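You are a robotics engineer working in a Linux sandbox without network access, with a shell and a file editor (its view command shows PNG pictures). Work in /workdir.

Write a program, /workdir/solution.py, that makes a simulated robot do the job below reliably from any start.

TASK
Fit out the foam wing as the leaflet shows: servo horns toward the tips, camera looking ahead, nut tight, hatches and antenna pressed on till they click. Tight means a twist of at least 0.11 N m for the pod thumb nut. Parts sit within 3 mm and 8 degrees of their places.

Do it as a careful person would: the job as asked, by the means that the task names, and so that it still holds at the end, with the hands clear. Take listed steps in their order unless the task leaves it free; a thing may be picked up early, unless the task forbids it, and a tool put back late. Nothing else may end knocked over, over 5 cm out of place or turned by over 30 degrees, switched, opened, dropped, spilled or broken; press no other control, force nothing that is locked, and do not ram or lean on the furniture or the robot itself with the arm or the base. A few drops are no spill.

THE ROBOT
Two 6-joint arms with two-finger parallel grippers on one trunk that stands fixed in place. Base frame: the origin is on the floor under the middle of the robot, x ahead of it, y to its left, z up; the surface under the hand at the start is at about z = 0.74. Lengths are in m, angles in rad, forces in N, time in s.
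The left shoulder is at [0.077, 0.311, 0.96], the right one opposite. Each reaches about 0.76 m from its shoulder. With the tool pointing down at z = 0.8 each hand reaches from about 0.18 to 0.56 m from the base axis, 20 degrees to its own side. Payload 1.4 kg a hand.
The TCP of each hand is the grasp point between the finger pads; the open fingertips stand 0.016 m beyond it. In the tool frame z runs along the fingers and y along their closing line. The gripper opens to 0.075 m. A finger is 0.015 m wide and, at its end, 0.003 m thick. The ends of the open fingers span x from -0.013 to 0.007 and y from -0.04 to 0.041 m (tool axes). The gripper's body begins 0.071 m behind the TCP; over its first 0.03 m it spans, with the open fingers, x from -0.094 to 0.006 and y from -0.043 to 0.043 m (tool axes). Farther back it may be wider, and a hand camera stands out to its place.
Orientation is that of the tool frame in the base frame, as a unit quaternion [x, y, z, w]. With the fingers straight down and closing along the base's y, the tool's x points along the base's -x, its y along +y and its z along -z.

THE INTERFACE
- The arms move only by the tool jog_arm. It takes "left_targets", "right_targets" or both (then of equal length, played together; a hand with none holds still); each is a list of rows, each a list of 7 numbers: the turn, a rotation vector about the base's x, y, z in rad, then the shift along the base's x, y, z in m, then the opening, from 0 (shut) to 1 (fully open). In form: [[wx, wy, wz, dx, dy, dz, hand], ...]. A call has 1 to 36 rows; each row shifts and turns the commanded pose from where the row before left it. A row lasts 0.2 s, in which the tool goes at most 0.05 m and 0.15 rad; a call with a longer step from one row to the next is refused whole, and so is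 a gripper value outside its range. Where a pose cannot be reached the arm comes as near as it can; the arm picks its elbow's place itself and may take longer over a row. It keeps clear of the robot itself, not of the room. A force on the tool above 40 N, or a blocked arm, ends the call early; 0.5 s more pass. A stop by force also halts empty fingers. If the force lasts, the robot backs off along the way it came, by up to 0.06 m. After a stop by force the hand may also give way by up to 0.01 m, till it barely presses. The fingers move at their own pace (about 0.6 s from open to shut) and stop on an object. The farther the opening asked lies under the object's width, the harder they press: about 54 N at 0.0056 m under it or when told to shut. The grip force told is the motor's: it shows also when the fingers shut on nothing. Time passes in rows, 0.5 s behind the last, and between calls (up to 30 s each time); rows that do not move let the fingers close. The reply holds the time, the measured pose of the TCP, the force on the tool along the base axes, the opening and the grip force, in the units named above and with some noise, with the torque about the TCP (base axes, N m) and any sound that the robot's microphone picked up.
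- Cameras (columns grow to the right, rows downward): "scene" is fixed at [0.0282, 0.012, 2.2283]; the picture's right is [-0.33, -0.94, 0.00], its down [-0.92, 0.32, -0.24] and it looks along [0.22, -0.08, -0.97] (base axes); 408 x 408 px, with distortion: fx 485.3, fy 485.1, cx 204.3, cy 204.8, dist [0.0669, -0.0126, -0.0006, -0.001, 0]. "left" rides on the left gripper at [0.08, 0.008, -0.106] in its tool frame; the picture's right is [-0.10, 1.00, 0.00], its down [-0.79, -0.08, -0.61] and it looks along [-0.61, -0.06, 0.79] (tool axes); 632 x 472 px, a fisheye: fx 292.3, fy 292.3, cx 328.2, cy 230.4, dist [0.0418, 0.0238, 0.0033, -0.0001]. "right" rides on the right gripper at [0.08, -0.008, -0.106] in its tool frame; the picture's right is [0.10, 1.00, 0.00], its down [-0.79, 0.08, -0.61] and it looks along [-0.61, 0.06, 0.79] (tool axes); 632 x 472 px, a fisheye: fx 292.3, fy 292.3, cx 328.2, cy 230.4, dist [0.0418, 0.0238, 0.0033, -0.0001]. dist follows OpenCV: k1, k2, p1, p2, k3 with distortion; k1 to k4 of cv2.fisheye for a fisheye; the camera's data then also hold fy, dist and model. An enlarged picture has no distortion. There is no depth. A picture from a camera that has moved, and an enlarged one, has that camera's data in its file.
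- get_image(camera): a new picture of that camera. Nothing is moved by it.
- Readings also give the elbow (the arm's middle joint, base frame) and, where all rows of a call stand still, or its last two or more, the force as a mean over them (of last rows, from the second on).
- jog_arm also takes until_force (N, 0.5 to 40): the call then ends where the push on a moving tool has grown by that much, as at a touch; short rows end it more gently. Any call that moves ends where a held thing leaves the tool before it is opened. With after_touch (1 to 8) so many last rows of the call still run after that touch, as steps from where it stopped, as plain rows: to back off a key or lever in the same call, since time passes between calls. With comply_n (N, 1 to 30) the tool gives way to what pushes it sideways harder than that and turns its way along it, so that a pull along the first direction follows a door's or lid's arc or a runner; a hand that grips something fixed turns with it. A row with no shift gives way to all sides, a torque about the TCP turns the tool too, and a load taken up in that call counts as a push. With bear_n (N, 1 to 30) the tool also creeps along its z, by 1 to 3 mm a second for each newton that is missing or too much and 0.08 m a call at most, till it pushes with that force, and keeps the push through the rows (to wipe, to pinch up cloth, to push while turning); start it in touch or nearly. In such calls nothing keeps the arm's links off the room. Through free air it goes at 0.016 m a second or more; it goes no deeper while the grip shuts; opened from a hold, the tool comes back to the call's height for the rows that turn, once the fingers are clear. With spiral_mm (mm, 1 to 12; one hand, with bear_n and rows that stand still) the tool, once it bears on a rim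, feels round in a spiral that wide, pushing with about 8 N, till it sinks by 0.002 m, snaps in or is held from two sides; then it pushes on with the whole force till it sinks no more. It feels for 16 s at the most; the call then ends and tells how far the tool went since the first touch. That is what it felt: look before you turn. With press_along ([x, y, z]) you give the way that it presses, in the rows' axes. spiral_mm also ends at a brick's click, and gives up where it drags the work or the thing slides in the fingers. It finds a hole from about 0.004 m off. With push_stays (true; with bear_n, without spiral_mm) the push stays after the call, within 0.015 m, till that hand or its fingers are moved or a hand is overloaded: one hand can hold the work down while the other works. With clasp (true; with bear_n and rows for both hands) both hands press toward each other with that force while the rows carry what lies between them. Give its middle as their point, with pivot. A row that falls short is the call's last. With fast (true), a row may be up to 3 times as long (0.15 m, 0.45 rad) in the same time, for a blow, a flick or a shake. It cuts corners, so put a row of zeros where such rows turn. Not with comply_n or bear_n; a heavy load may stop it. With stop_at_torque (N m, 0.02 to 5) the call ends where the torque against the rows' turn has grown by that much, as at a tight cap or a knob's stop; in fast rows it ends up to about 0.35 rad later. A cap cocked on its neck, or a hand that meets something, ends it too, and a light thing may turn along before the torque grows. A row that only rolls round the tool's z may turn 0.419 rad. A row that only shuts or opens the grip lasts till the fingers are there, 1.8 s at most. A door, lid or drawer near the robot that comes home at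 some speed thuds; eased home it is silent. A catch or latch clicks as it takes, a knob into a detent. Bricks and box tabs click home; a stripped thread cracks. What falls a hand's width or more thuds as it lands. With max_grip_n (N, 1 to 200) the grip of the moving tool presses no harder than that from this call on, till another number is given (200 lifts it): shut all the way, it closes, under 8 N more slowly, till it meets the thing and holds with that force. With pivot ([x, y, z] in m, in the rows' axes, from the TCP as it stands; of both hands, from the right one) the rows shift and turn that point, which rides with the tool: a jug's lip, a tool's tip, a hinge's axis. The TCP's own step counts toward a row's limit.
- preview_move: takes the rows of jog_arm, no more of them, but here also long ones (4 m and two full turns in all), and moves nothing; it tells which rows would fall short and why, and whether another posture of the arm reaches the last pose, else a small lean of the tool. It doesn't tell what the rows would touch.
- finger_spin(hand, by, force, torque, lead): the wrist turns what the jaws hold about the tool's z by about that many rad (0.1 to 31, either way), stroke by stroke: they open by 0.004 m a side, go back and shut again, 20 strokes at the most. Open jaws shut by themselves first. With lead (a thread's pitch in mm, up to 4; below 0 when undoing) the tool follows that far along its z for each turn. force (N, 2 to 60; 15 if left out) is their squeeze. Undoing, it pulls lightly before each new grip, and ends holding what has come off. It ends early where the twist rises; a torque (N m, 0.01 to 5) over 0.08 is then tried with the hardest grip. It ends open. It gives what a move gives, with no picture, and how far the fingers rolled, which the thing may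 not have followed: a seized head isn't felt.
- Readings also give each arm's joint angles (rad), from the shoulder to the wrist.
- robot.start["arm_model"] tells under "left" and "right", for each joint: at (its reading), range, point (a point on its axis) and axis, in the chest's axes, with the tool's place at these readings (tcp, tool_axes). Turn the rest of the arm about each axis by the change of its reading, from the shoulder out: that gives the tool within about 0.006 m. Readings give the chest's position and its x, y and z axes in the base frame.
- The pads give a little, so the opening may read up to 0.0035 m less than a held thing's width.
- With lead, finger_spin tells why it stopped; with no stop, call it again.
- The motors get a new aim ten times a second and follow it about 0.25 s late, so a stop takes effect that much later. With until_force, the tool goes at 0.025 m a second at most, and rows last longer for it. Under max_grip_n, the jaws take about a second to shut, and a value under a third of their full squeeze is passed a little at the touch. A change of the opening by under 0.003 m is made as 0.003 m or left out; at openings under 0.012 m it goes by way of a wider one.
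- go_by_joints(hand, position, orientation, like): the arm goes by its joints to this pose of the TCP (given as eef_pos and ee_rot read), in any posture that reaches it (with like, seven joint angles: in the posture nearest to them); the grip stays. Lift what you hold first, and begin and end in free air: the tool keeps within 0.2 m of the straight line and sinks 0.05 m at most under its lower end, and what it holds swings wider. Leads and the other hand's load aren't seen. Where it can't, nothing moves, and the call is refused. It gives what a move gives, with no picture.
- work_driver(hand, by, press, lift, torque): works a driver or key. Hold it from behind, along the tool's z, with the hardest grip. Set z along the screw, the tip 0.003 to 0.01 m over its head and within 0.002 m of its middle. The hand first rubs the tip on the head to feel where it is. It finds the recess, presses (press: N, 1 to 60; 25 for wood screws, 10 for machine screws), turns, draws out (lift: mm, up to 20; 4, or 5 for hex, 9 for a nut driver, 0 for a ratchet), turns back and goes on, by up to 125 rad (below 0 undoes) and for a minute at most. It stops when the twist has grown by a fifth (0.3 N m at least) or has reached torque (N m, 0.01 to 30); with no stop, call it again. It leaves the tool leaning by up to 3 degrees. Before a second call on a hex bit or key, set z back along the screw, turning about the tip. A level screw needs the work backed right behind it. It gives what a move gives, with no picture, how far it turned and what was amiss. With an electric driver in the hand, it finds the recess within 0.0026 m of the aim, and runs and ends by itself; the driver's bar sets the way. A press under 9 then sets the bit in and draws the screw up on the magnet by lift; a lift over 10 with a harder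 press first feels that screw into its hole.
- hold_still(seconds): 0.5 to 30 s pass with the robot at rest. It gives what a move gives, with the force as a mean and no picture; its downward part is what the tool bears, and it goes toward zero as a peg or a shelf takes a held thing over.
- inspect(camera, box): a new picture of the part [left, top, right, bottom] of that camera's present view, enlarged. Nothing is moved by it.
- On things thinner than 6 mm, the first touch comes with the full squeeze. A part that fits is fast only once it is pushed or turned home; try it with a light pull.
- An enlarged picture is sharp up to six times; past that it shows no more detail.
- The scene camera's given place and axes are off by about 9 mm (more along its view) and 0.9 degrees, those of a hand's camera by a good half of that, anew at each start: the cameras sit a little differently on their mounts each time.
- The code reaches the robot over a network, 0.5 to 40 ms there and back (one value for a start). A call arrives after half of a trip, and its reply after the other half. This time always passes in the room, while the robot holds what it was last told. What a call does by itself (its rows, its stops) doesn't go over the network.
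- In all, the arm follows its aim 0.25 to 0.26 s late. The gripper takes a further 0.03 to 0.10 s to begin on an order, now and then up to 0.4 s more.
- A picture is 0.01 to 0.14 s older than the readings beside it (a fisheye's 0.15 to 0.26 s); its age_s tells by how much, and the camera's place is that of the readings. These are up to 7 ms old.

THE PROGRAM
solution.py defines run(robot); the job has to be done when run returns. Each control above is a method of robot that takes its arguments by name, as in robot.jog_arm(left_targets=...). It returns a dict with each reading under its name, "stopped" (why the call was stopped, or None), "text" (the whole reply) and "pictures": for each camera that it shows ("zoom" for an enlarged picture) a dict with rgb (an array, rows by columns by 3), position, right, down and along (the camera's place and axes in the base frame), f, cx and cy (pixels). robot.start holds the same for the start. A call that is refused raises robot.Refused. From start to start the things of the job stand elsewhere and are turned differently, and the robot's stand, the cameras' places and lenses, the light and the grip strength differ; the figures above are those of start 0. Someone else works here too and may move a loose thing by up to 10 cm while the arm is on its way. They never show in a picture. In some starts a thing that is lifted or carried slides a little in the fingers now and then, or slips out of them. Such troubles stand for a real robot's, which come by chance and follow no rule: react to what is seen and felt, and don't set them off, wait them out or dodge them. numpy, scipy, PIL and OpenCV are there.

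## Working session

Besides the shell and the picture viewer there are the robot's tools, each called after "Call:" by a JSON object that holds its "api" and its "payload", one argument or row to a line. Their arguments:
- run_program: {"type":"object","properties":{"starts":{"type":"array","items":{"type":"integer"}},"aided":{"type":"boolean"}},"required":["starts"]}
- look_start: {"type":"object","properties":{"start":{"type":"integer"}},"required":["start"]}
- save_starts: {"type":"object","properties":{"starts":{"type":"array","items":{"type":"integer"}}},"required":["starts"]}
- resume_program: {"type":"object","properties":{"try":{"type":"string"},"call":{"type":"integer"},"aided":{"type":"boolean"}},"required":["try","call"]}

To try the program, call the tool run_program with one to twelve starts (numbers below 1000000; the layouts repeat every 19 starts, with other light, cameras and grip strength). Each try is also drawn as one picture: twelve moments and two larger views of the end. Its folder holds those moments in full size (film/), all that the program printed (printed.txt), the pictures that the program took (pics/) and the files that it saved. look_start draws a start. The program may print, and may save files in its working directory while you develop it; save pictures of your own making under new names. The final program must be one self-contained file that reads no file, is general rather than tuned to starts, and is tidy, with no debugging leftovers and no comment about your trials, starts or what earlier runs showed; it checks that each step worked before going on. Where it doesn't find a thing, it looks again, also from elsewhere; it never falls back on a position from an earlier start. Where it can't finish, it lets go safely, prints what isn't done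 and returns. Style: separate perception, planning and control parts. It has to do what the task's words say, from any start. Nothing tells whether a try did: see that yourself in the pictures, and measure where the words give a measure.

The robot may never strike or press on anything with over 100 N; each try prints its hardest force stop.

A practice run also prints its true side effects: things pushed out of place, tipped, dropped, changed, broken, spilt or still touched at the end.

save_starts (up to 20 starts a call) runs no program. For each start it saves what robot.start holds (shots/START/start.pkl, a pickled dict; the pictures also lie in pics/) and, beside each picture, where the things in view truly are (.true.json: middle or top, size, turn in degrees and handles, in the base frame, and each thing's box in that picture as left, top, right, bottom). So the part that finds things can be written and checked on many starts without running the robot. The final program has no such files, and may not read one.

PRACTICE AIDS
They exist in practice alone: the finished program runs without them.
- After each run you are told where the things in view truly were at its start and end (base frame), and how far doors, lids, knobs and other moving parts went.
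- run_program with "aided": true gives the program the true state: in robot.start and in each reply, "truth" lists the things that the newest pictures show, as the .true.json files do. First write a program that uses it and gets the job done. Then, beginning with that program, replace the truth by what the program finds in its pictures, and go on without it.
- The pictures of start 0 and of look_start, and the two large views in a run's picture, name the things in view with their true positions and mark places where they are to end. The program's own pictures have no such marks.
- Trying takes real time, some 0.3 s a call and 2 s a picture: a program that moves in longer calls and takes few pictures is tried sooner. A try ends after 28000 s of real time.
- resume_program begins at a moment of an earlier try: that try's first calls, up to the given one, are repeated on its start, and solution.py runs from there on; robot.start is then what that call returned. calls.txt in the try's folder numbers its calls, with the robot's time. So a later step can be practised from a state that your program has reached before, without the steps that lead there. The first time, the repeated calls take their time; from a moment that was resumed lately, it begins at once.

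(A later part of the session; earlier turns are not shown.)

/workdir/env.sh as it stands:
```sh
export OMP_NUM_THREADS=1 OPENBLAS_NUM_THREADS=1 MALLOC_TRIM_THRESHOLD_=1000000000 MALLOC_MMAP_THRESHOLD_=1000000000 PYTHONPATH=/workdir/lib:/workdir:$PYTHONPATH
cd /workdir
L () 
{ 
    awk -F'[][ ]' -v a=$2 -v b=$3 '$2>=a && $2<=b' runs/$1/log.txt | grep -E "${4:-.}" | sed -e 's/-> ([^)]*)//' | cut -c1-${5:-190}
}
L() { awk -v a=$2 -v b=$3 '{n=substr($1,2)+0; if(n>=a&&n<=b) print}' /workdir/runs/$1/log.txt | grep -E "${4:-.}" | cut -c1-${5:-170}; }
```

Call:
{"api": "run_program", "payload": {
  "starts": [0,1,2,3,4,5,6,8,9,10,11,13],
  "aided": true
}}

```text
start 0: the program ran to its end; ended at 668 s after 360 calls; force stops 0; side effects: none; picture: runs/032_start0/film.png
truly, at the start (base frame, m): foam wing middle [0.391, -0.112, 0.758], turned -89.0 degrees; carbon spar middle [0.407, -0.394, 0.75], turned -2.0 degrees; wing battery middle [0.314, 0.284, 0.756], turned -93.0 degrees; radio receiver middle [0.283, 0.213, 0.751], turned 99.0 degrees; autopilot module middle [0.394, 0.28, 0.752], turned -93.0 degrees; motor driver middle [0.335, 0.223, 0.751], turned -93.0 degrees; wing camera middle [0.449, 0.215, 0.757], turned -93.0 degrees; satellite receiver middle [0.391, 0.218, 0.752], turned -93.0 degrees; video transmitter middle [0.452, 0.277, 0.755], turned -93.0 degrees; servo middle [0.293, 0.171, 0.756], turned -93.0 degrees; servo middle [0.349, 0.168, 0.756], turned -93.0 degrees; wing fin middle [0.424, 0.167, 0.783], turned -93.0 degrees; wing fin middle [0.505, 0.162, 0.783], turned -93.0 degrees; motor pod middle [0.505, 0.244, 0.759], turned -93.0 degrees; nose hatch middle [0.335, -0.452, 0.753], turned -92.0 degrees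; tail hatch middle [0.462, -0.457, 0.752], turned -92.0 degrees
truly, at the end (base frame, m): foam wing middle [0.399, -0.107, 0.758], turned -89.0 degrees; carbon spar middle [0.284, -0.006, 0.746], turned 46.0 degrees; wing battery middle [0.313, 0.281, 0.756], turned -92.0 degrees; radio receiver middle [0.282, 0.209, 0.751], turned 100.0 degrees; autopilot module middle [0.392, 0.278, 0.752], turned -92.0 degrees; motor driver middle [0.471, -0.105, 0.766], turned -89.0 degrees; wing camera middle [0.447, 0.214, 0.757], turned -92.0 degrees; satellite receiver middle [0.384, -0.036, 0.762], turned -179.0 degrees; video transmitter middle [0.388, -0.179, 0.764], turned -89.0 degrees; servo middle [0.292, 0.168, 0.756], turned -92.0 degrees; servo middle [0.348, 0.165, 0.756], turned -92.0 degrees; wing fin middle [0.488, -0.308, 0.782], turned -89.0 degrees; wing fin middle [0.478, 0.097, 0.782], turned -88.0 degrees; motor pod middle [0.503, 0.243, 0.759], turned -93.0 degrees; nose hatch middle [0.335, -0.451, 0.753], turned -92.0 degrees; tail hatch middle [0.463, -0.456, 0.752], turned -92.0 degrees
NOT DONE ['spar', 'antenna']

start 1: the program ran to its end; ended at 535 s after 371 calls; force stops 0; side effects: none; picture: runs/032_start1/film.png
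truly, at the start (base frame, m): foam wing middle [0.381, -0.07, 0.758], turned -89.0 degrees; carbon spar middle [0.389, -0.355, 0.75], turned -3.0 degrees; wing battery middle [0.304, 0.315, 0.756], turned -88.0 degrees; radio receiver middle [0.287, 0.255, 0.751], turned -88.0 degrees; autopilot module middle [0.384, 0.319, 0.752], turned -88.0 degrees; motor driver middle [0.331, 0.256, 0.751], turned -88.0 degrees; wing camera middle [0.431, 0.266, 0.757], turned -174.0 degrees; satellite receiver middle [0.387, 0.257, 0.752], turned -88.0 degrees; video transmitter middle [0.442, 0.321, 0.755], turned -88.0 degrees; servo middle [0.293, 0.201, 0.756], turned -88.0 degrees; servo middle [0.349, 0.203, 0.756], turned -88.0 degrees; wing fin middle [0.424, 0.208, 0.783], turned -88.0 degrees; wing fin middle [0.506, 0.212, 0.783], turned -88.0 degrees; motor pod middle [0.498, 0.293, 0.759], turned -88.0 degrees; nose hatch middle [0.38, -0.42, 0.753], turned 83.0 degrees; tail hatch middle [0.489, -0.462, 0.752], turned -18.0 degrees
truly, at the end (base frame, m): foam wing middle [0.382, -0.061, 0.758], turned -90.0 degrees; carbon spar middle [0.4, -0.061, 0.756], turned 91.0 degrees; wing battery middle [0.305, 0.314, 0.756], turned -88.0 degrees; radio receiver middle [0.287, 0.254, 0.751], turned -88.0 degrees; autopilot module middle [0.385, 0.318, 0.752], turned -88.0 degrees; motor driver middle [0.455, -0.06, 0.766], turned -90.0 degrees; wing camera middle [0.431, 0.265, 0.757], turned -174.0 degrees; satellite receiver middle [0.369, 0.011, 0.762], turned 90.0 degrees; video transmitter middle [0.371, -0.133, 0.764], turned -90.0 degrees; servo middle [0.293, 0.2, 0.756], turned -88.0 degrees; servo middle [0.349, 0.202, 0.756], turned -88.0 degrees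; wing fin middle [0.468, -0.262, 0.782], turned -90.0 degrees; wing fin middle [0.465, 0.141, 0.782], turned -89.0 degrees; motor pod middle [0.498, 0.292, 0.759], turned -87.0 degrees; nose hatch middle [0.38, -0.42, 0.753], turned 83.0 degrees; tail hatch middle [0.489, -0.462, 0.752], turned -18.0 degrees
NOT DONE []

start 2: the program ran to its end; ended at 1370 s after 669 calls; force stops 0; side effects: none; picture: runs/032_start2/film.png
truly, at the start (base frame, m): foam wing middle [0.433, -0.173, 0.758], turned -85.0 degrees; carbon spar middle [0.452, -0.452, 0.75], turned 0.0 degrees; wing battery middle [0.356, 0.22, 0.756], turned -90.0 degrees; radio receiver middle [0.336, 0.16, 0.751], turned -90.0 degrees; autopilot module middle [0.436, 0.22, 0.752], turned -90.0 degrees; motor driver middle [0.38, 0.16, 0.751], turned -90.0 degrees; wing camera middle [0.483, 0.162, 0.757], turned 176.0 degrees; satellite receiver middle [0.421, 0.169, 0.752], turned 163.0 degrees; video transmitter middle [0.494, 0.22, 0.755], turned -90.0 degrees; servo middle [0.34, 0.106, 0.756], turned -90.0 degrees; servo middle [0.396, 0.106, 0.756], turned -90.0 degrees; wing fin middle [0.471, 0.108, 0.783], turned -90.0 degrees; wing fin middle [0.553, 0.108, 0.783], turned -90.0 degrees; motor pod middle [0.548, 0.19, 0.759], turned -90.0 degrees; nose hatch middle [0.382, -0.512, 0.753], turned -90.0 degrees; tail hatch middle [0.492, -0.512, 0.752], turned 68.0 degrees
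truly, at the end (base frame, m): foam wing middle [0.38, -0.14, 0.758], turned -95.0 degrees; carbon spar middle [0.397, -0.142, 0.756], turned 85.0 degrees; wing battery middle [0.356, 0.22, 0.756], turned -90.0 degrees; radio receiver middle [0.336, 0.16, 0.751], turned -90.0 degrees; autopilot module middle [0.436, 0.22, 0.752], turned -90.0 degrees; motor driver middle [0.452, -0.147, 0.766], turned -95.0 degrees; wing camera middle [0.483, 0.162, 0.757], turned 176.0 degrees; satellite receiver middle [0.374, -0.067, 0.762], turned 174.0 degrees; video transmitter middle [0.296, -0.001, 0.751], turned -89.0 degrees; servo middle [0.34, 0.106, 0.756], turned -90.0 degrees; servo middle [0.396, 0.106, 0.756], turned -90.0 degrees; wing fin middle [0.471, 0.108, 0.783], turned -90.0 degrees; wing fin middle [0.553, 0.108, 0.783], turned -90.0 degrees; motor pod middle [0.548, 0.19, 0.759], turned -90.0 degrees; nose hatch middle [0.382, -0.512, 0.753], turned -90.0 degrees; tail hatch middle [0.492, -0.512, 0.752], turned 68.0 degrees
CRASH )
                                                                ~~^^^^^^^^^^^^^^^^^^
  File "/workdir/lib/devrun.py", line 21, in _
    if time.time()-T0>ST.get('cap',3600): raise SystemError('time cap')
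                                          ^^^^^^^^^^^^^^^^^^^^^^^^^^^^^
SystemError: time cap

start 3: the program ran to its end; ended at 629 s after 496 calls; force stops 0; side effects: none; picture: runs/032_start3/film.png
truly, at the start (base frame, m): foam wing middle [0.446, -0.122, 0.758], turned -94.0 degrees; carbon spar middle [0.455, -0.425, 0.75], turned 11.0 degrees; wing battery middle [0.354, 0.285, 0.756], turned 79.0 degrees; radio receiver middle [0.336, 0.21, 0.751], turned -90.0 degrees; autopilot module middle [0.428, 0.205, 0.752], turned -14.0 degrees; motor driver middle [0.484, 0.196, 0.751], turned -60.0 degrees; wing camera middle [0.536, 0.205, 0.757], turned -113.0 degrees; satellite receiver middle [0.32, 0.162, 0.752], turned 163.0 degrees; video transmitter middle [0.479, 0.287, 0.755], turned 8.0 degrees; servo middle [0.374, 0.215, 0.756], turned -38.0 degrees; servo middle [0.379, 0.17, 0.756], turned -120.0 degrees; wing fin middle [0.471, 0.158, 0.783], turned -90.0 degrees; wing fin middle [0.553, 0.158, 0.783], turned -90.0 degrees; motor pod middle [0.744, 0.179, 0.755], turned -72.0 degrees; nose hatch middle [0.398, -0.497, 0.753], turned -79.0 degrees; tail hatch middle [0.523, -0.473, 0.752], turned -79.0 degrees
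truly, at the end (base frame, m): foam wing middle [0.373, -0.079, 0.758], turned -103.0 degrees; carbon spar middle [0.39, -0.083, 0.756], turned 77.0 degrees; wing battery middle [0.355, 0.289, 0.756], turned 79.0 degrees; radio receiver middle [0.337, 0.213, 0.751], turned -89.0 degrees; autopilot module middle [0.429, 0.209, 0.752], turned -13.0 degrees; motor driver middle [0.443, -0.095, 0.766], turned -103.0 degrees; wing camera middle [0.537, 0.209, 0.757], turned -113.0 degrees; satellite receiver middle [0.377, -0.006, 0.762], turned 77.0 degrees; video transmitter middle [0.344, -0.146, 0.764], turned -13.0 degrees; servo middle [0.375, 0.219, 0.756], turned -38.0 degrees; servo middle [0.381, 0.174, 0.756], turned -120.0 degrees; wing fin middle [0.408, -0.295, 0.782], turned -103.0 degrees; wing fin middle [0.5, 0.099, 0.782], turned -103.0 degrees; motor pod middle [0.744, 0.179, 0.755], turned -72.0 degrees; nose hatch middle [0.398, -0.497, 0.753], turned -79.0 degrees; tail hatch middle [0.523, -0.473, 0.752], turned -79.0 degrees
NOT DONE []

start 4: the program ran to its end; ended at 684 s after 443 calls; force stops 0; side effects: none; picture: runs/032_start4/film.png
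truly, at the start (base frame, m): foam wing middle [0.413, -0.072, 0.758], turned -88.0 degrees; carbon spar middle [0.417, -0.386, 0.75], turned -3.0 degrees; wing battery middle [0.306, 0.32, 0.756], turned -90.0 degrees; radio receiver middle [0.287, 0.274, 0.751], turned -71.0 degrees; autopilot module middle [0.329, 0.265, 0.752], turned -76.0 degrees; motor driver middle [0.214, 0.228, 0.747], turned 89.0 degrees; wing camera middle [0.444, 0.258, 0.757], turned -90.0 degrees; satellite receiver middle [0.386, 0.258, 0.752], turned -90.0 degrees; video transmitter middle [0.444, 0.32, 0.755], turned -90.0 degrees; servo middle [0.279, 0.198, 0.756], turned -179.0 degrees; servo middle [0.346, 0.206, 0.756], turned -90.0 degrees; wing fin middle [0.421, 0.208, 0.783], turned -90.0 degrees; wing fin middle [0.503, 0.208, 0.783], turned -90.0 degrees; motor pod middle [0.498, 0.29, 0.759], turned -90.0 degrees; nose hatch middle [0.328, -0.469, 0.753], turned 157.0 degrees; tail hatch middle [0.458, -0.45, 0.752], turned 76.0 degrees
truly, at the end (base frame, m): foam wing middle [0.363, -0.08, 0.758], turned -88.0 degrees; carbon spar middle [0.382, -0.079, 0.756], turned 92.0 degrees; wing battery middle [0.306, 0.319, 0.756], turned -90.0 degrees; radio receiver middle [0.287, 0.273, 0.751], turned -71.0 degrees; autopilot module middle [0.329, 0.264, 0.752], turned -75.0 degrees; motor driver middle [0.436, -0.077, 0.766], turned -88.0 degrees; wing camera middle [0.444, 0.257, 0.757], turned -90.0 degrees; satellite receiver middle [0.349, -0.009, 0.762], turned 92.0 degrees; video transmitter middle [0.353, -0.152, 0.764], turned -178.0 degrees; servo middle [0.29, 0.196, 0.756], turned -179.0 degrees; servo middle [0.346, 0.205, 0.756], turned -90.0 degrees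; wing fin middle [0.454, -0.279, 0.782], turned -89.0 degrees; wing fin middle [0.441, 0.125, 0.782], turned -87.0 degrees; motor pod middle [0.498, 0.289, 0.759], turned -90.0 degrees; nose hatch middle [0.327, -0.469, 0.753], turned 158.0 degrees; tail hatch middle [0.458, -0.45, 0.752], turned 76.0 degrees
NOT DONE []

start 5: the program ran to its end; ended at 445 s after 303 calls; force stops 0; side effects: none; picture: runs/032_start5/film.png
truly, at the start (base frame, m): foam wing middle [0.418, -0.121, 0.758], turned -92.0 degrees; carbon spar middle [0.41, -0.392, 0.75], turned 0.0 degrees; wing battery middle [0.321, 0.281, 0.756], turned 79.0 degrees; radio receiver middle [0.291, 0.188, 0.751], turned 20.0 degrees; autopilot module middle [0.386, 0.27, 0.752], turned -90.0 degrees; motor driver middle [0.33, 0.21, 0.751], turned -90.0 degrees; wing camera middle [0.444, 0.208, 0.757], turned -90.0 degrees; satellite receiver middle [0.386, 0.208, 0.752], turned -90.0 degrees; video transmitter middle [0.347, 0.147, 0.755], turned -89.0 degrees; servo middle [0.279, 0.15, 0.756], turned -1.0 degrees; servo middle [0.236, 0.323, 0.752], turned -125.0 degrees; wing fin middle [0.421, 0.158, 0.783], turned -90.0 degrees; wing fin middle [0.503, 0.158, 0.783], turned -90.0 degrees; motor pod middle [0.498, 0.24, 0.759], turned -90.0 degrees; nose hatch middle [0.34, -0.452, 0.753], turned -90.0 degrees; tail hatch middle [0.468, -0.453, 0.752], turned -90.0 degrees
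truly, at the end (base frame, m): foam wing middle [0.374, -0.12, 0.758], turned -88.0 degrees; carbon spar middle [0.392, -0.12, 0.756], turned 92.0 degrees; wing battery middle [0.321, 0.281, 0.756], turned 79.0 degrees; radio receiver middle [0.291, 0.188, 0.751], turned 20.0 degrees; autopilot module middle [0.386, 0.27, 0.752], turned -90.0 degrees; motor driver middle [0.447, -0.117, 0.766], turned -88.0 degrees; wing camera middle [0.444, 0.208, 0.757], turned -90.0 degrees; satellite receiver middle [0.359, -0.049, 0.762], turned -179.0 degrees; video transmitter middle [0.363, -0.192, 0.764], turned -88.0 degrees; servo middle [0.279, 0.15, 0.756], turned -1.0 degrees; servo middle [0.236, 0.323, 0.752], turned -125.0 degrees; wing fin middle [0.464, -0.319, 0.782], turned -89.0 degrees; wing fin middle [0.453, 0.084, 0.782], turned -88.0 degrees; motor pod middle [0.498, 0.24, 0.759], turned -90.0 degrees; nose hatch middle [0.34, -0.451, 0.753], turned -90.0 degrees; tail hatch middle [0.468, -0.452, 0.752], turned -90.0 degrees
NOT DONE []

start 6: the program ran to its end; ended at 621 s after 414 calls; force stops 0; side effects: none; picture: runs/032_start6/film.png
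truly, at the start (base frame, m): foam wing middle [0.459, -0.018, 0.758], turned -88.0 degrees; carbon spar middle [0.46, -0.304, 0.75], turned -3.0 degrees; wing battery middle [0.356, 0.37, 0.756], turned -90.0 degrees; radio receiver middle [0.336, 0.31, 0.751], turned -90.0 degrees; autopilot module middle [0.425, 0.382, 0.752], turned -81.0 degrees; motor driver middle [0.39, 0.312, 0.751], turned 96.0 degrees; wing camera middle [0.482, 0.324, 0.757], turned -96.0 degrees; satellite receiver middle [0.436, 0.308, 0.752], turned -90.0 degrees; video transmitter middle [0.494, 0.37, 0.755], turned -90.0 degrees; servo middle [0.34, 0.256, 0.756], turned -90.0 degrees; servo middle [0.396, 0.256, 0.756], turned -90.0 degrees; wing fin middle [0.471, 0.258, 0.783], turned -90.0 degrees; wing fin middle [0.553, 0.258, 0.783], turned -90.0 degrees; motor pod middle [0.548, 0.34, 0.759], turned -90.0 degrees; nose hatch middle [0.387, -0.36, 0.753], turned -93.0 degrees; tail hatch middle [0.515, -0.367, 0.752], turned -93.0 degrees
truly, at the end (base frame, m): foam wing middle [0.334, -0.015, 0.758], turned -88.0 degrees; carbon spar middle [0.352, -0.013, 0.756], turned 92.0 degrees; wing battery middle [0.356, 0.37, 0.756], turned -90.0 degrees; radio receiver middle [0.336, 0.31, 0.751], turned -90.0 degrees; autopilot module middle [0.425, 0.382, 0.752], turned -81.0 degrees; motor driver middle [0.407, -0.012, 0.766], turned -88.0 degrees; wing camera middle [0.482, 0.325, 0.757], turned -96.0 degrees; satellite receiver middle [0.32, 0.057, 0.761], turned 91.0 degrees; video transmitter middle [0.323, -0.086, 0.764], turned 91.0 degrees; servo middle [0.34, 0.256, 0.756], turned -90.0 degrees; servo middle [0.396, 0.256, 0.756], turned -90.0 degrees; wing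 fin middle [0.425, -0.214, 0.782], turned -89.0 degrees; wing fin middle [0.413, 0.19, 0.782], turned -88.0 degrees; motor pod middle [0.548, 0.34, 0.759], turned -90.0 degrees; nose hatch middle [0.387, -0.36, 0.753], turned -93.0 degrees; tail hatch middle [0.515, -0.367, 0.752], turned -93.0 degrees
NOT DONE ['spar']

start 8: the program ran to its end; ended at 695 s after 375 calls; force stops 0; side effects: none; picture: runs/032_start8/film.png
truly, at the start (base frame, m): foam wing middle [0.471, -0.03, 0.758], turned -90.0 degrees; carbon spar middle [0.462, -0.336, 0.75], turned 0.0 degrees; wing battery middle [0.386, 0.406, 0.756], turned -102.0 degrees; radio receiver middle [0.354, 0.351, 0.751], turned -102.0 degrees; autopilot module middle [0.469, 0.374, 0.752], turned -52.0 degrees; motor driver middle [0.396, 0.342, 0.751], turned -102.0 degrees; satellite receiver middle [0.451, 0.328, 0.752], turned -102.0 degrees; video transmitter middle [0.521, 0.376, 0.755], turned -102.0 degrees; servo middle [0.346, 0.298, 0.756], turned -102.0 degrees; servo middle [0.385, 0.287, 0.756], turned 40.0 degrees; wing fin middle [0.474, 0.272, 0.783], turned -102.0 degrees; wing fin middle [0.554, 0.254, 0.783], turned -102.0 degrees; motor pod middle [0.567, 0.335, 0.759], turned -102.0 degrees; nose hatch middle [0.391, -0.396, 0.753], turned -90.0 degrees; tail hatch middle [0.551, -0.456, 0.752], turned -71.0 degrees; pod thumb nut middle [0.324, -0.329, 0.75], turned 31.0 degrees
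truly, at the end (base frame, m): foam wing middle [0.338, -0.017, 0.758], turned -92.0 degrees; carbon spar middle [0.356, -0.018, 0.756], turned 88.0 degrees; wing battery middle [0.386, 0.405, 0.756], turned -102.0 degrees; radio receiver middle [0.354, 0.351, 0.751], turned -102.0 degrees; autopilot module middle [0.469, 0.374, 0.752], turned -52.0 degrees; motor driver middle [0.411, -0.02, 0.766], turned 88.0 degrees; wing camera middle [0.507, 0.315, 0.757], turned -102.0 degrees; satellite receiver middle [0.328, 0.055, 0.762], turned 88.0 degrees; video transmitter middle [0.322, -0.089, 0.764], turned 88.0 degrees; servo middle [0.346, 0.297, 0.756], turned -102.0 degrees; servo middle [0.386, 0.287, 0.756], turned 40.0 degrees; wing fin middle [0.429, 0.181, 0.782], turned -92.0 degrees; wing fin middle [0.555, 0.254, 0.783], turned -102.0 degrees; motor pod middle [0.567, 0.335, 0.759], turned -102.0 degrees; nose hatch middle [0.391, -0.396, 0.753], turned -90.0 degrees; tail hatch middle [0.551, -0.456, 0.752], turned -71.0 degrees
NOT DONE ['spar', 'right fin']

start 9: the program ran to its end; ended at 387 s after 278 calls; force stops 0; side effects: none; picture: runs/032_start9/film.png
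truly, at the start (base frame, m): foam wing middle [0.404, -0.122, 0.758], turned -89.0 degrees; carbon spar middle [0.383, -0.405, 0.75], turned 8.0 degrees; wing battery middle [0.306, 0.276, 0.756], turned -92.0 degrees; radio receiver middle [0.285, 0.217, 0.751], turned -92.0 degrees; autopilot module middle [0.386, 0.274, 0.752], turned -92.0 degrees; motor driver middle [0.329, 0.216, 0.751], turned -92.0 degrees; wing camera middle [0.442, 0.211, 0.757], turned -92.0 degrees; satellite receiver middle [0.385, 0.212, 0.752], turned -92.0 degrees; video transmitter middle [0.444, 0.273, 0.755], turned -92.0 degrees; servo middle [0.287, 0.163, 0.756], turned -92.0 degrees; servo middle [0.343, 0.161, 0.756], turned -92.0 degrees; wing fin middle [0.418, 0.161, 0.783], turned -92.0 degrees; wing fin middle [0.5, 0.159, 0.783], turned -92.0 degrees; motor pod middle [0.497, 0.241, 0.759], turned -92.0 degrees; nose hatch middle [0.322, -0.474, 0.753], turned -82.0 degrees; tail hatch middle [0.499, -0.48, 0.752], turned 175.0 degrees
truly, at the end (base frame, m): foam wing middle [0.401, -0.116, 0.758], turned -87.0 degrees; carbon spar middle [0.419, -0.115, 0.756], turned 93.0 degrees; wing battery middle [0.306, 0.276, 0.756], turned -92.0 degrees; radio receiver middle [0.285, 0.217, 0.751], turned -92.0 degrees; autopilot module middle [0.386, 0.274, 0.752], turned -92.0 degrees; motor driver middle [0.474, -0.112, 0.766], turned -87.0 degrees; wing camera middle [0.442, 0.211, 0.757], turned -92.0 degrees; satellite receiver middle [0.385, -0.045, 0.762], turned -177.0 degrees; video transmitter middle [0.392, -0.188, 0.764], turned -87.0 degrees; servo middle [0.287, 0.163, 0.756], turned -92.0 degrees; servo middle [0.343, 0.161, 0.756], turned -92.0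 degrees; wing fin middle [0.495, -0.315, 0.782], turned -87.0 degrees; wing fin middle [0.476, 0.09, 0.782], turned -87.0 degrees; motor pod middle [0.497, 0.241, 0.759], turned -92.0 degrees; nose hatch middle [0.322, -0.473, 0.753], turned -82.0 degrees; tail hatch middle [0.499, -0.479, 0.752], turned 175.0 degrees
NOT DONE []

start 10: the program ran to its end; ended at 1080 s after 548 calls; force stops 0; side effects: none; picture: runs/032_start10/film.png
truly, at the start (base frame, m): foam wing middle [0.323, -0.132, 0.758], turned -90.0 degrees; carbon spar middle [0.376, -0.42, 0.75], turned -3.0 degrees; wing battery middle [0.264, 0.266, 0.756], turned -93.0 degrees; radio receiver middle [0.241, 0.207, 0.751], turned -93.0 degrees; autopilot module middle [0.344, 0.262, 0.752], turned -93.0 degrees; motor driver middle [0.501, 0.306, 0.749], turned 156.0 degrees; wing camera middle [0.398, 0.197, 0.757], turned -93.0 degrees; satellite receiver middle [0.341, 0.2, 0.752], turned -93.0 degrees; video transmitter middle [0.402, 0.259, 0.755], turned -93.0 degrees; servo middle [0.219, 0.152, 0.756], turned 29.0 degrees; servo middle [0.298, 0.15, 0.756], turned -93.0 degrees; wing fin middle [0.373, 0.148, 0.783], turned -93.0 degrees; wing fin middle [0.455, 0.144, 0.783], turned -93.0 degrees; motor pod middle [0.454, 0.226, 0.759], turned -93.0 degrees; nose hatch middle [0.302, -0.476, 0.753], turned -93.0 degrees; tail hatch middle [0.43, -0.483, 0.752], turned -93.0 degrees
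truly, at the end (base frame, m): foam wing middle [0.336, -0.119, 0.758], turned -91.0 degrees; carbon spar middle [0.353, -0.119, 0.756], turned 89.0 degrees; wing battery middle [0.291, 0.267, 0.756], turned -93.0 degrees; radio receiver middle [0.268, 0.208, 0.751], turned -93.0 degrees; autopilot module middle [0.371, 0.262, 0.752], turned -93.0 degrees; motor driver middle [0.408, -0.12, 0.766], turned -91.0 degrees; wing camera middle [0.425, 0.197, 0.757], turned -93.0 degrees; satellite receiver middle [0.324, -0.047, 0.762], turned -180.0 degrees; video transmitter middle [0.279, 0.047, 0.751], turned -91.0 degrees; servo middle [0.245, 0.153, 0.756], turned 28.0 degrees; servo middle [0.324, 0.15, 0.756], turned -93.0 degrees; wing fin middle [0.418, -0.322, 0.782], turned -91.0 degrees; wing fin middle [0.421, 0.082, 0.782], turned -90.0 degrees; motor pod middle [0.481, 0.225, 0.759], turned -93.0 degrees; nose hatch middle [0.302, -0.476, 0.753], turned -93.0 degrees; tail hatch middle [0.43, -0.483, 0.752], turned -93.0 degrees
NOT DONE ['video transmitter', 'antenna']

start 11: the program ran to its end; ended at 577 s after 373 calls; force stops 0; side effects: none; picture: runs/032_start11/film.png
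truly, at the start (base frame, m): foam wing middle [0.269, 0.037, 0.758], turned -89.0 degrees; carbon spar middle [0.292, -0.255, 0.75], turned 2.0 degrees; wing battery middle [0.207, 0.422, 0.756], turned -90.0 degrees; radio receiver middle [0.187, 0.362, 0.751], turned -90.0 degrees; autopilot module middle [0.287, 0.422, 0.752], turned -90.0 degrees; motor driver middle [0.223, 0.372, 0.751], turned -56.0 degrees; wing camera middle [0.344, 0.36, 0.757], turned -90.0 degrees; satellite receiver middle [0.287, 0.36, 0.752], turned -90.0 degrees; video transmitter middle [0.345, 0.422, 0.755], turned -90.0 degrees; servo middle [0.191, 0.308, 0.756], turned -90.0 degrees; servo middle [0.233, 0.308, 0.756], turned 33.0 degrees; wing fin middle [0.322, 0.31, 0.783], turned -90.0 degrees; wing fin middle [0.404, 0.311, 0.783], turned -90.0 degrees; motor pod middle [0.399, 0.393, 0.759], turned -90.0 degrees; nose hatch middle [0.224, -0.318, 0.753], turned -88.0 degrees; tail hatch middle [0.352, -0.312, 0.752], turned -88.0 degrees
truly, at the end (base frame, m): foam wing middle [0.332, 0.046, 0.758], turned -90.0 degrees; carbon spar middle [0.35, 0.046, 0.756], turned 90.0 degrees; wing battery middle [0.237, 0.424, 0.756], turned -91.0 degrees; radio receiver middle [0.216, 0.364, 0.751], turned -91.0 degrees; autopilot module middle [0.317, 0.422, 0.752], turned -91.0 degrees; motor driver middle [0.405, 0.047, 0.766], turned -90.0 degrees; wing camera middle [0.373, 0.359, 0.757], turned -91.0 degrees; satellite receiver middle [0.32, 0.119, 0.762], turned 90.0 degrees; video transmitter middle [0.319, -0.025, 0.764], turned 90.0 degrees; servo middle [0.219, 0.311, 0.756], turned -91.0 degrees; servo middle [0.261, 0.31, 0.756], turned 31.0 degrees; wing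 fin middle [0.417, 0.248, 0.782], turned -90.0 degrees; wing fin middle [0.432, 0.308, 0.783], turned -91.0 degrees; motor pod middle [0.428, 0.39, 0.759], turned -91.0 degrees; nose hatch middle [0.224, -0.318, 0.753], turned -88.0 degrees; tail hatch middle [0.352, -0.312, 0.752], turned -88.0 degrees
NOT DONE ['spar', 'right fin']

start 13: the program ran to its end; ended at 610 s after 396 calls; force stops 0; side effects: none; picture: runs/032_start13/film.png
truly, at the start (base frame, m): foam wing middle [0.342, -0.071, 0.758], turned -92.0 degrees; carbon spar middle [0.37, -0.376, 0.75], turned -10.0 degrees; wing battery middle [0.259, 0.317, 0.756], turned -91.0 degrees; radio receiver middle [0.239, 0.257, 0.751], turned -91.0 degrees; autopilot module middle [0.339, 0.316, 0.752], turned -91.0 degrees; motor driver middle [0.283, 0.256, 0.751], turned -91.0 degrees; wing camera middle [0.396, 0.253, 0.757], turned -91.0 degrees; satellite receiver middle [0.339, 0.254, 0.752], turned -91.0 degrees; video transmitter middle [0.397, 0.315, 0.755], turned -91.0 degrees; servo middle [0.242, 0.203, 0.756], turned -91.0 degrees; servo middle [0.296, 0.192, 0.756], turned 67.0 degrees; wing fin middle [0.373, 0.203, 0.783], turned -91.0 degrees; wing fin middle [0.455, 0.202, 0.783], turned -91.0 degrees; motor pod middle [0.451, 0.284, 0.759], turned -91.0 degrees; nose hatch middle [0.29, -0.423, 0.753], turned -100.0 degrees; tail hatch middle [0.416, -0.446, 0.752], turned -100.0 degrees
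truly, at the end (base frame, m): foam wing middle [0.354, -0.06, 0.758], turned -94.0 degrees; carbon spar middle [0.372, -0.061, 0.756], turned 86.0 degrees; wing battery middle [0.259, 0.317, 0.756], turned -91.0 degrees; radio receiver middle [0.239, 0.257, 0.751], turned -91.0 degrees; autopilot module middle [0.339, 0.316, 0.752], turned -91.0 degrees; motor driver middle [0.427, -0.065, 0.766], turned 86.0 degrees; wing camera middle [0.396, 0.253, 0.757], turned -91.0 degrees; satellite receiver middle [0.346, 0.013, 0.762], turned 86.0 degrees; video transmitter middle [0.335, -0.131, 0.764], turned 87.0 degrees; servo middle [0.242, 0.203, 0.756], turned -91.0 degrees; servo middle [0.296, 0.192, 0.756], turned 67.0 degrees; wing fin middle [0.452, 0.137, 0.782], turned -94.0 degrees; wing fin middle [0.455, 0.202, 0.783], turned -91.0 degrees; motor pod middle [0.451, 0.284, 0.759], turned -91.0 degrees; nose hatch middle [0.29, -0.423, 0.753], turned -100.0 degrees; tail hatch middle [0.416, -0.446, 0.752], turned -100.0 degrees
NOT DONE ['spar', 'right fin']
```

```bash
cd /workdir; source env.sh; ls runs | tail -15; wc -l src/*.py; cat brief.sh; type L
```

```text
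031_start13
031_start6
031_start7
032_start0
032_start1
032_start10
032_start11
032_start13
032_start2
032_start3
032_start4
032_start5
032_start6
032_start8
032_start9
   102 src/a_base.py
   160 src/b_shapes.py
   356 src/c_catalogue.py
   204 src/d_fit.py
   273 src/e_search.py
   141 src/f_calibration.py
   354 src/g_scene.py
   172 src/h_arm.py
   559 src/i_plan.py
   182 src/j_arm.py
   654 src/k_job.py
  3157 total
#!/bin/bash
# brief.sh RUN [pattern]
for d in runs/$1_start*; do echo "## $d"; grep -E "${2:-NOTE|SEAT|=====|Error|plan }" $d/log.txt | cut -c1-${3:-170} | uniq -f2; done
L is a function
L () 
{ 
    awk -v a=$2 -v b=$3 '{n=substr($1,2)+0; if(n>=a&&n<=b) print}' /workdir/runs/$1/log.txt | grep -E "${4:-.}" | cut -c1-${5:-170}
}
```

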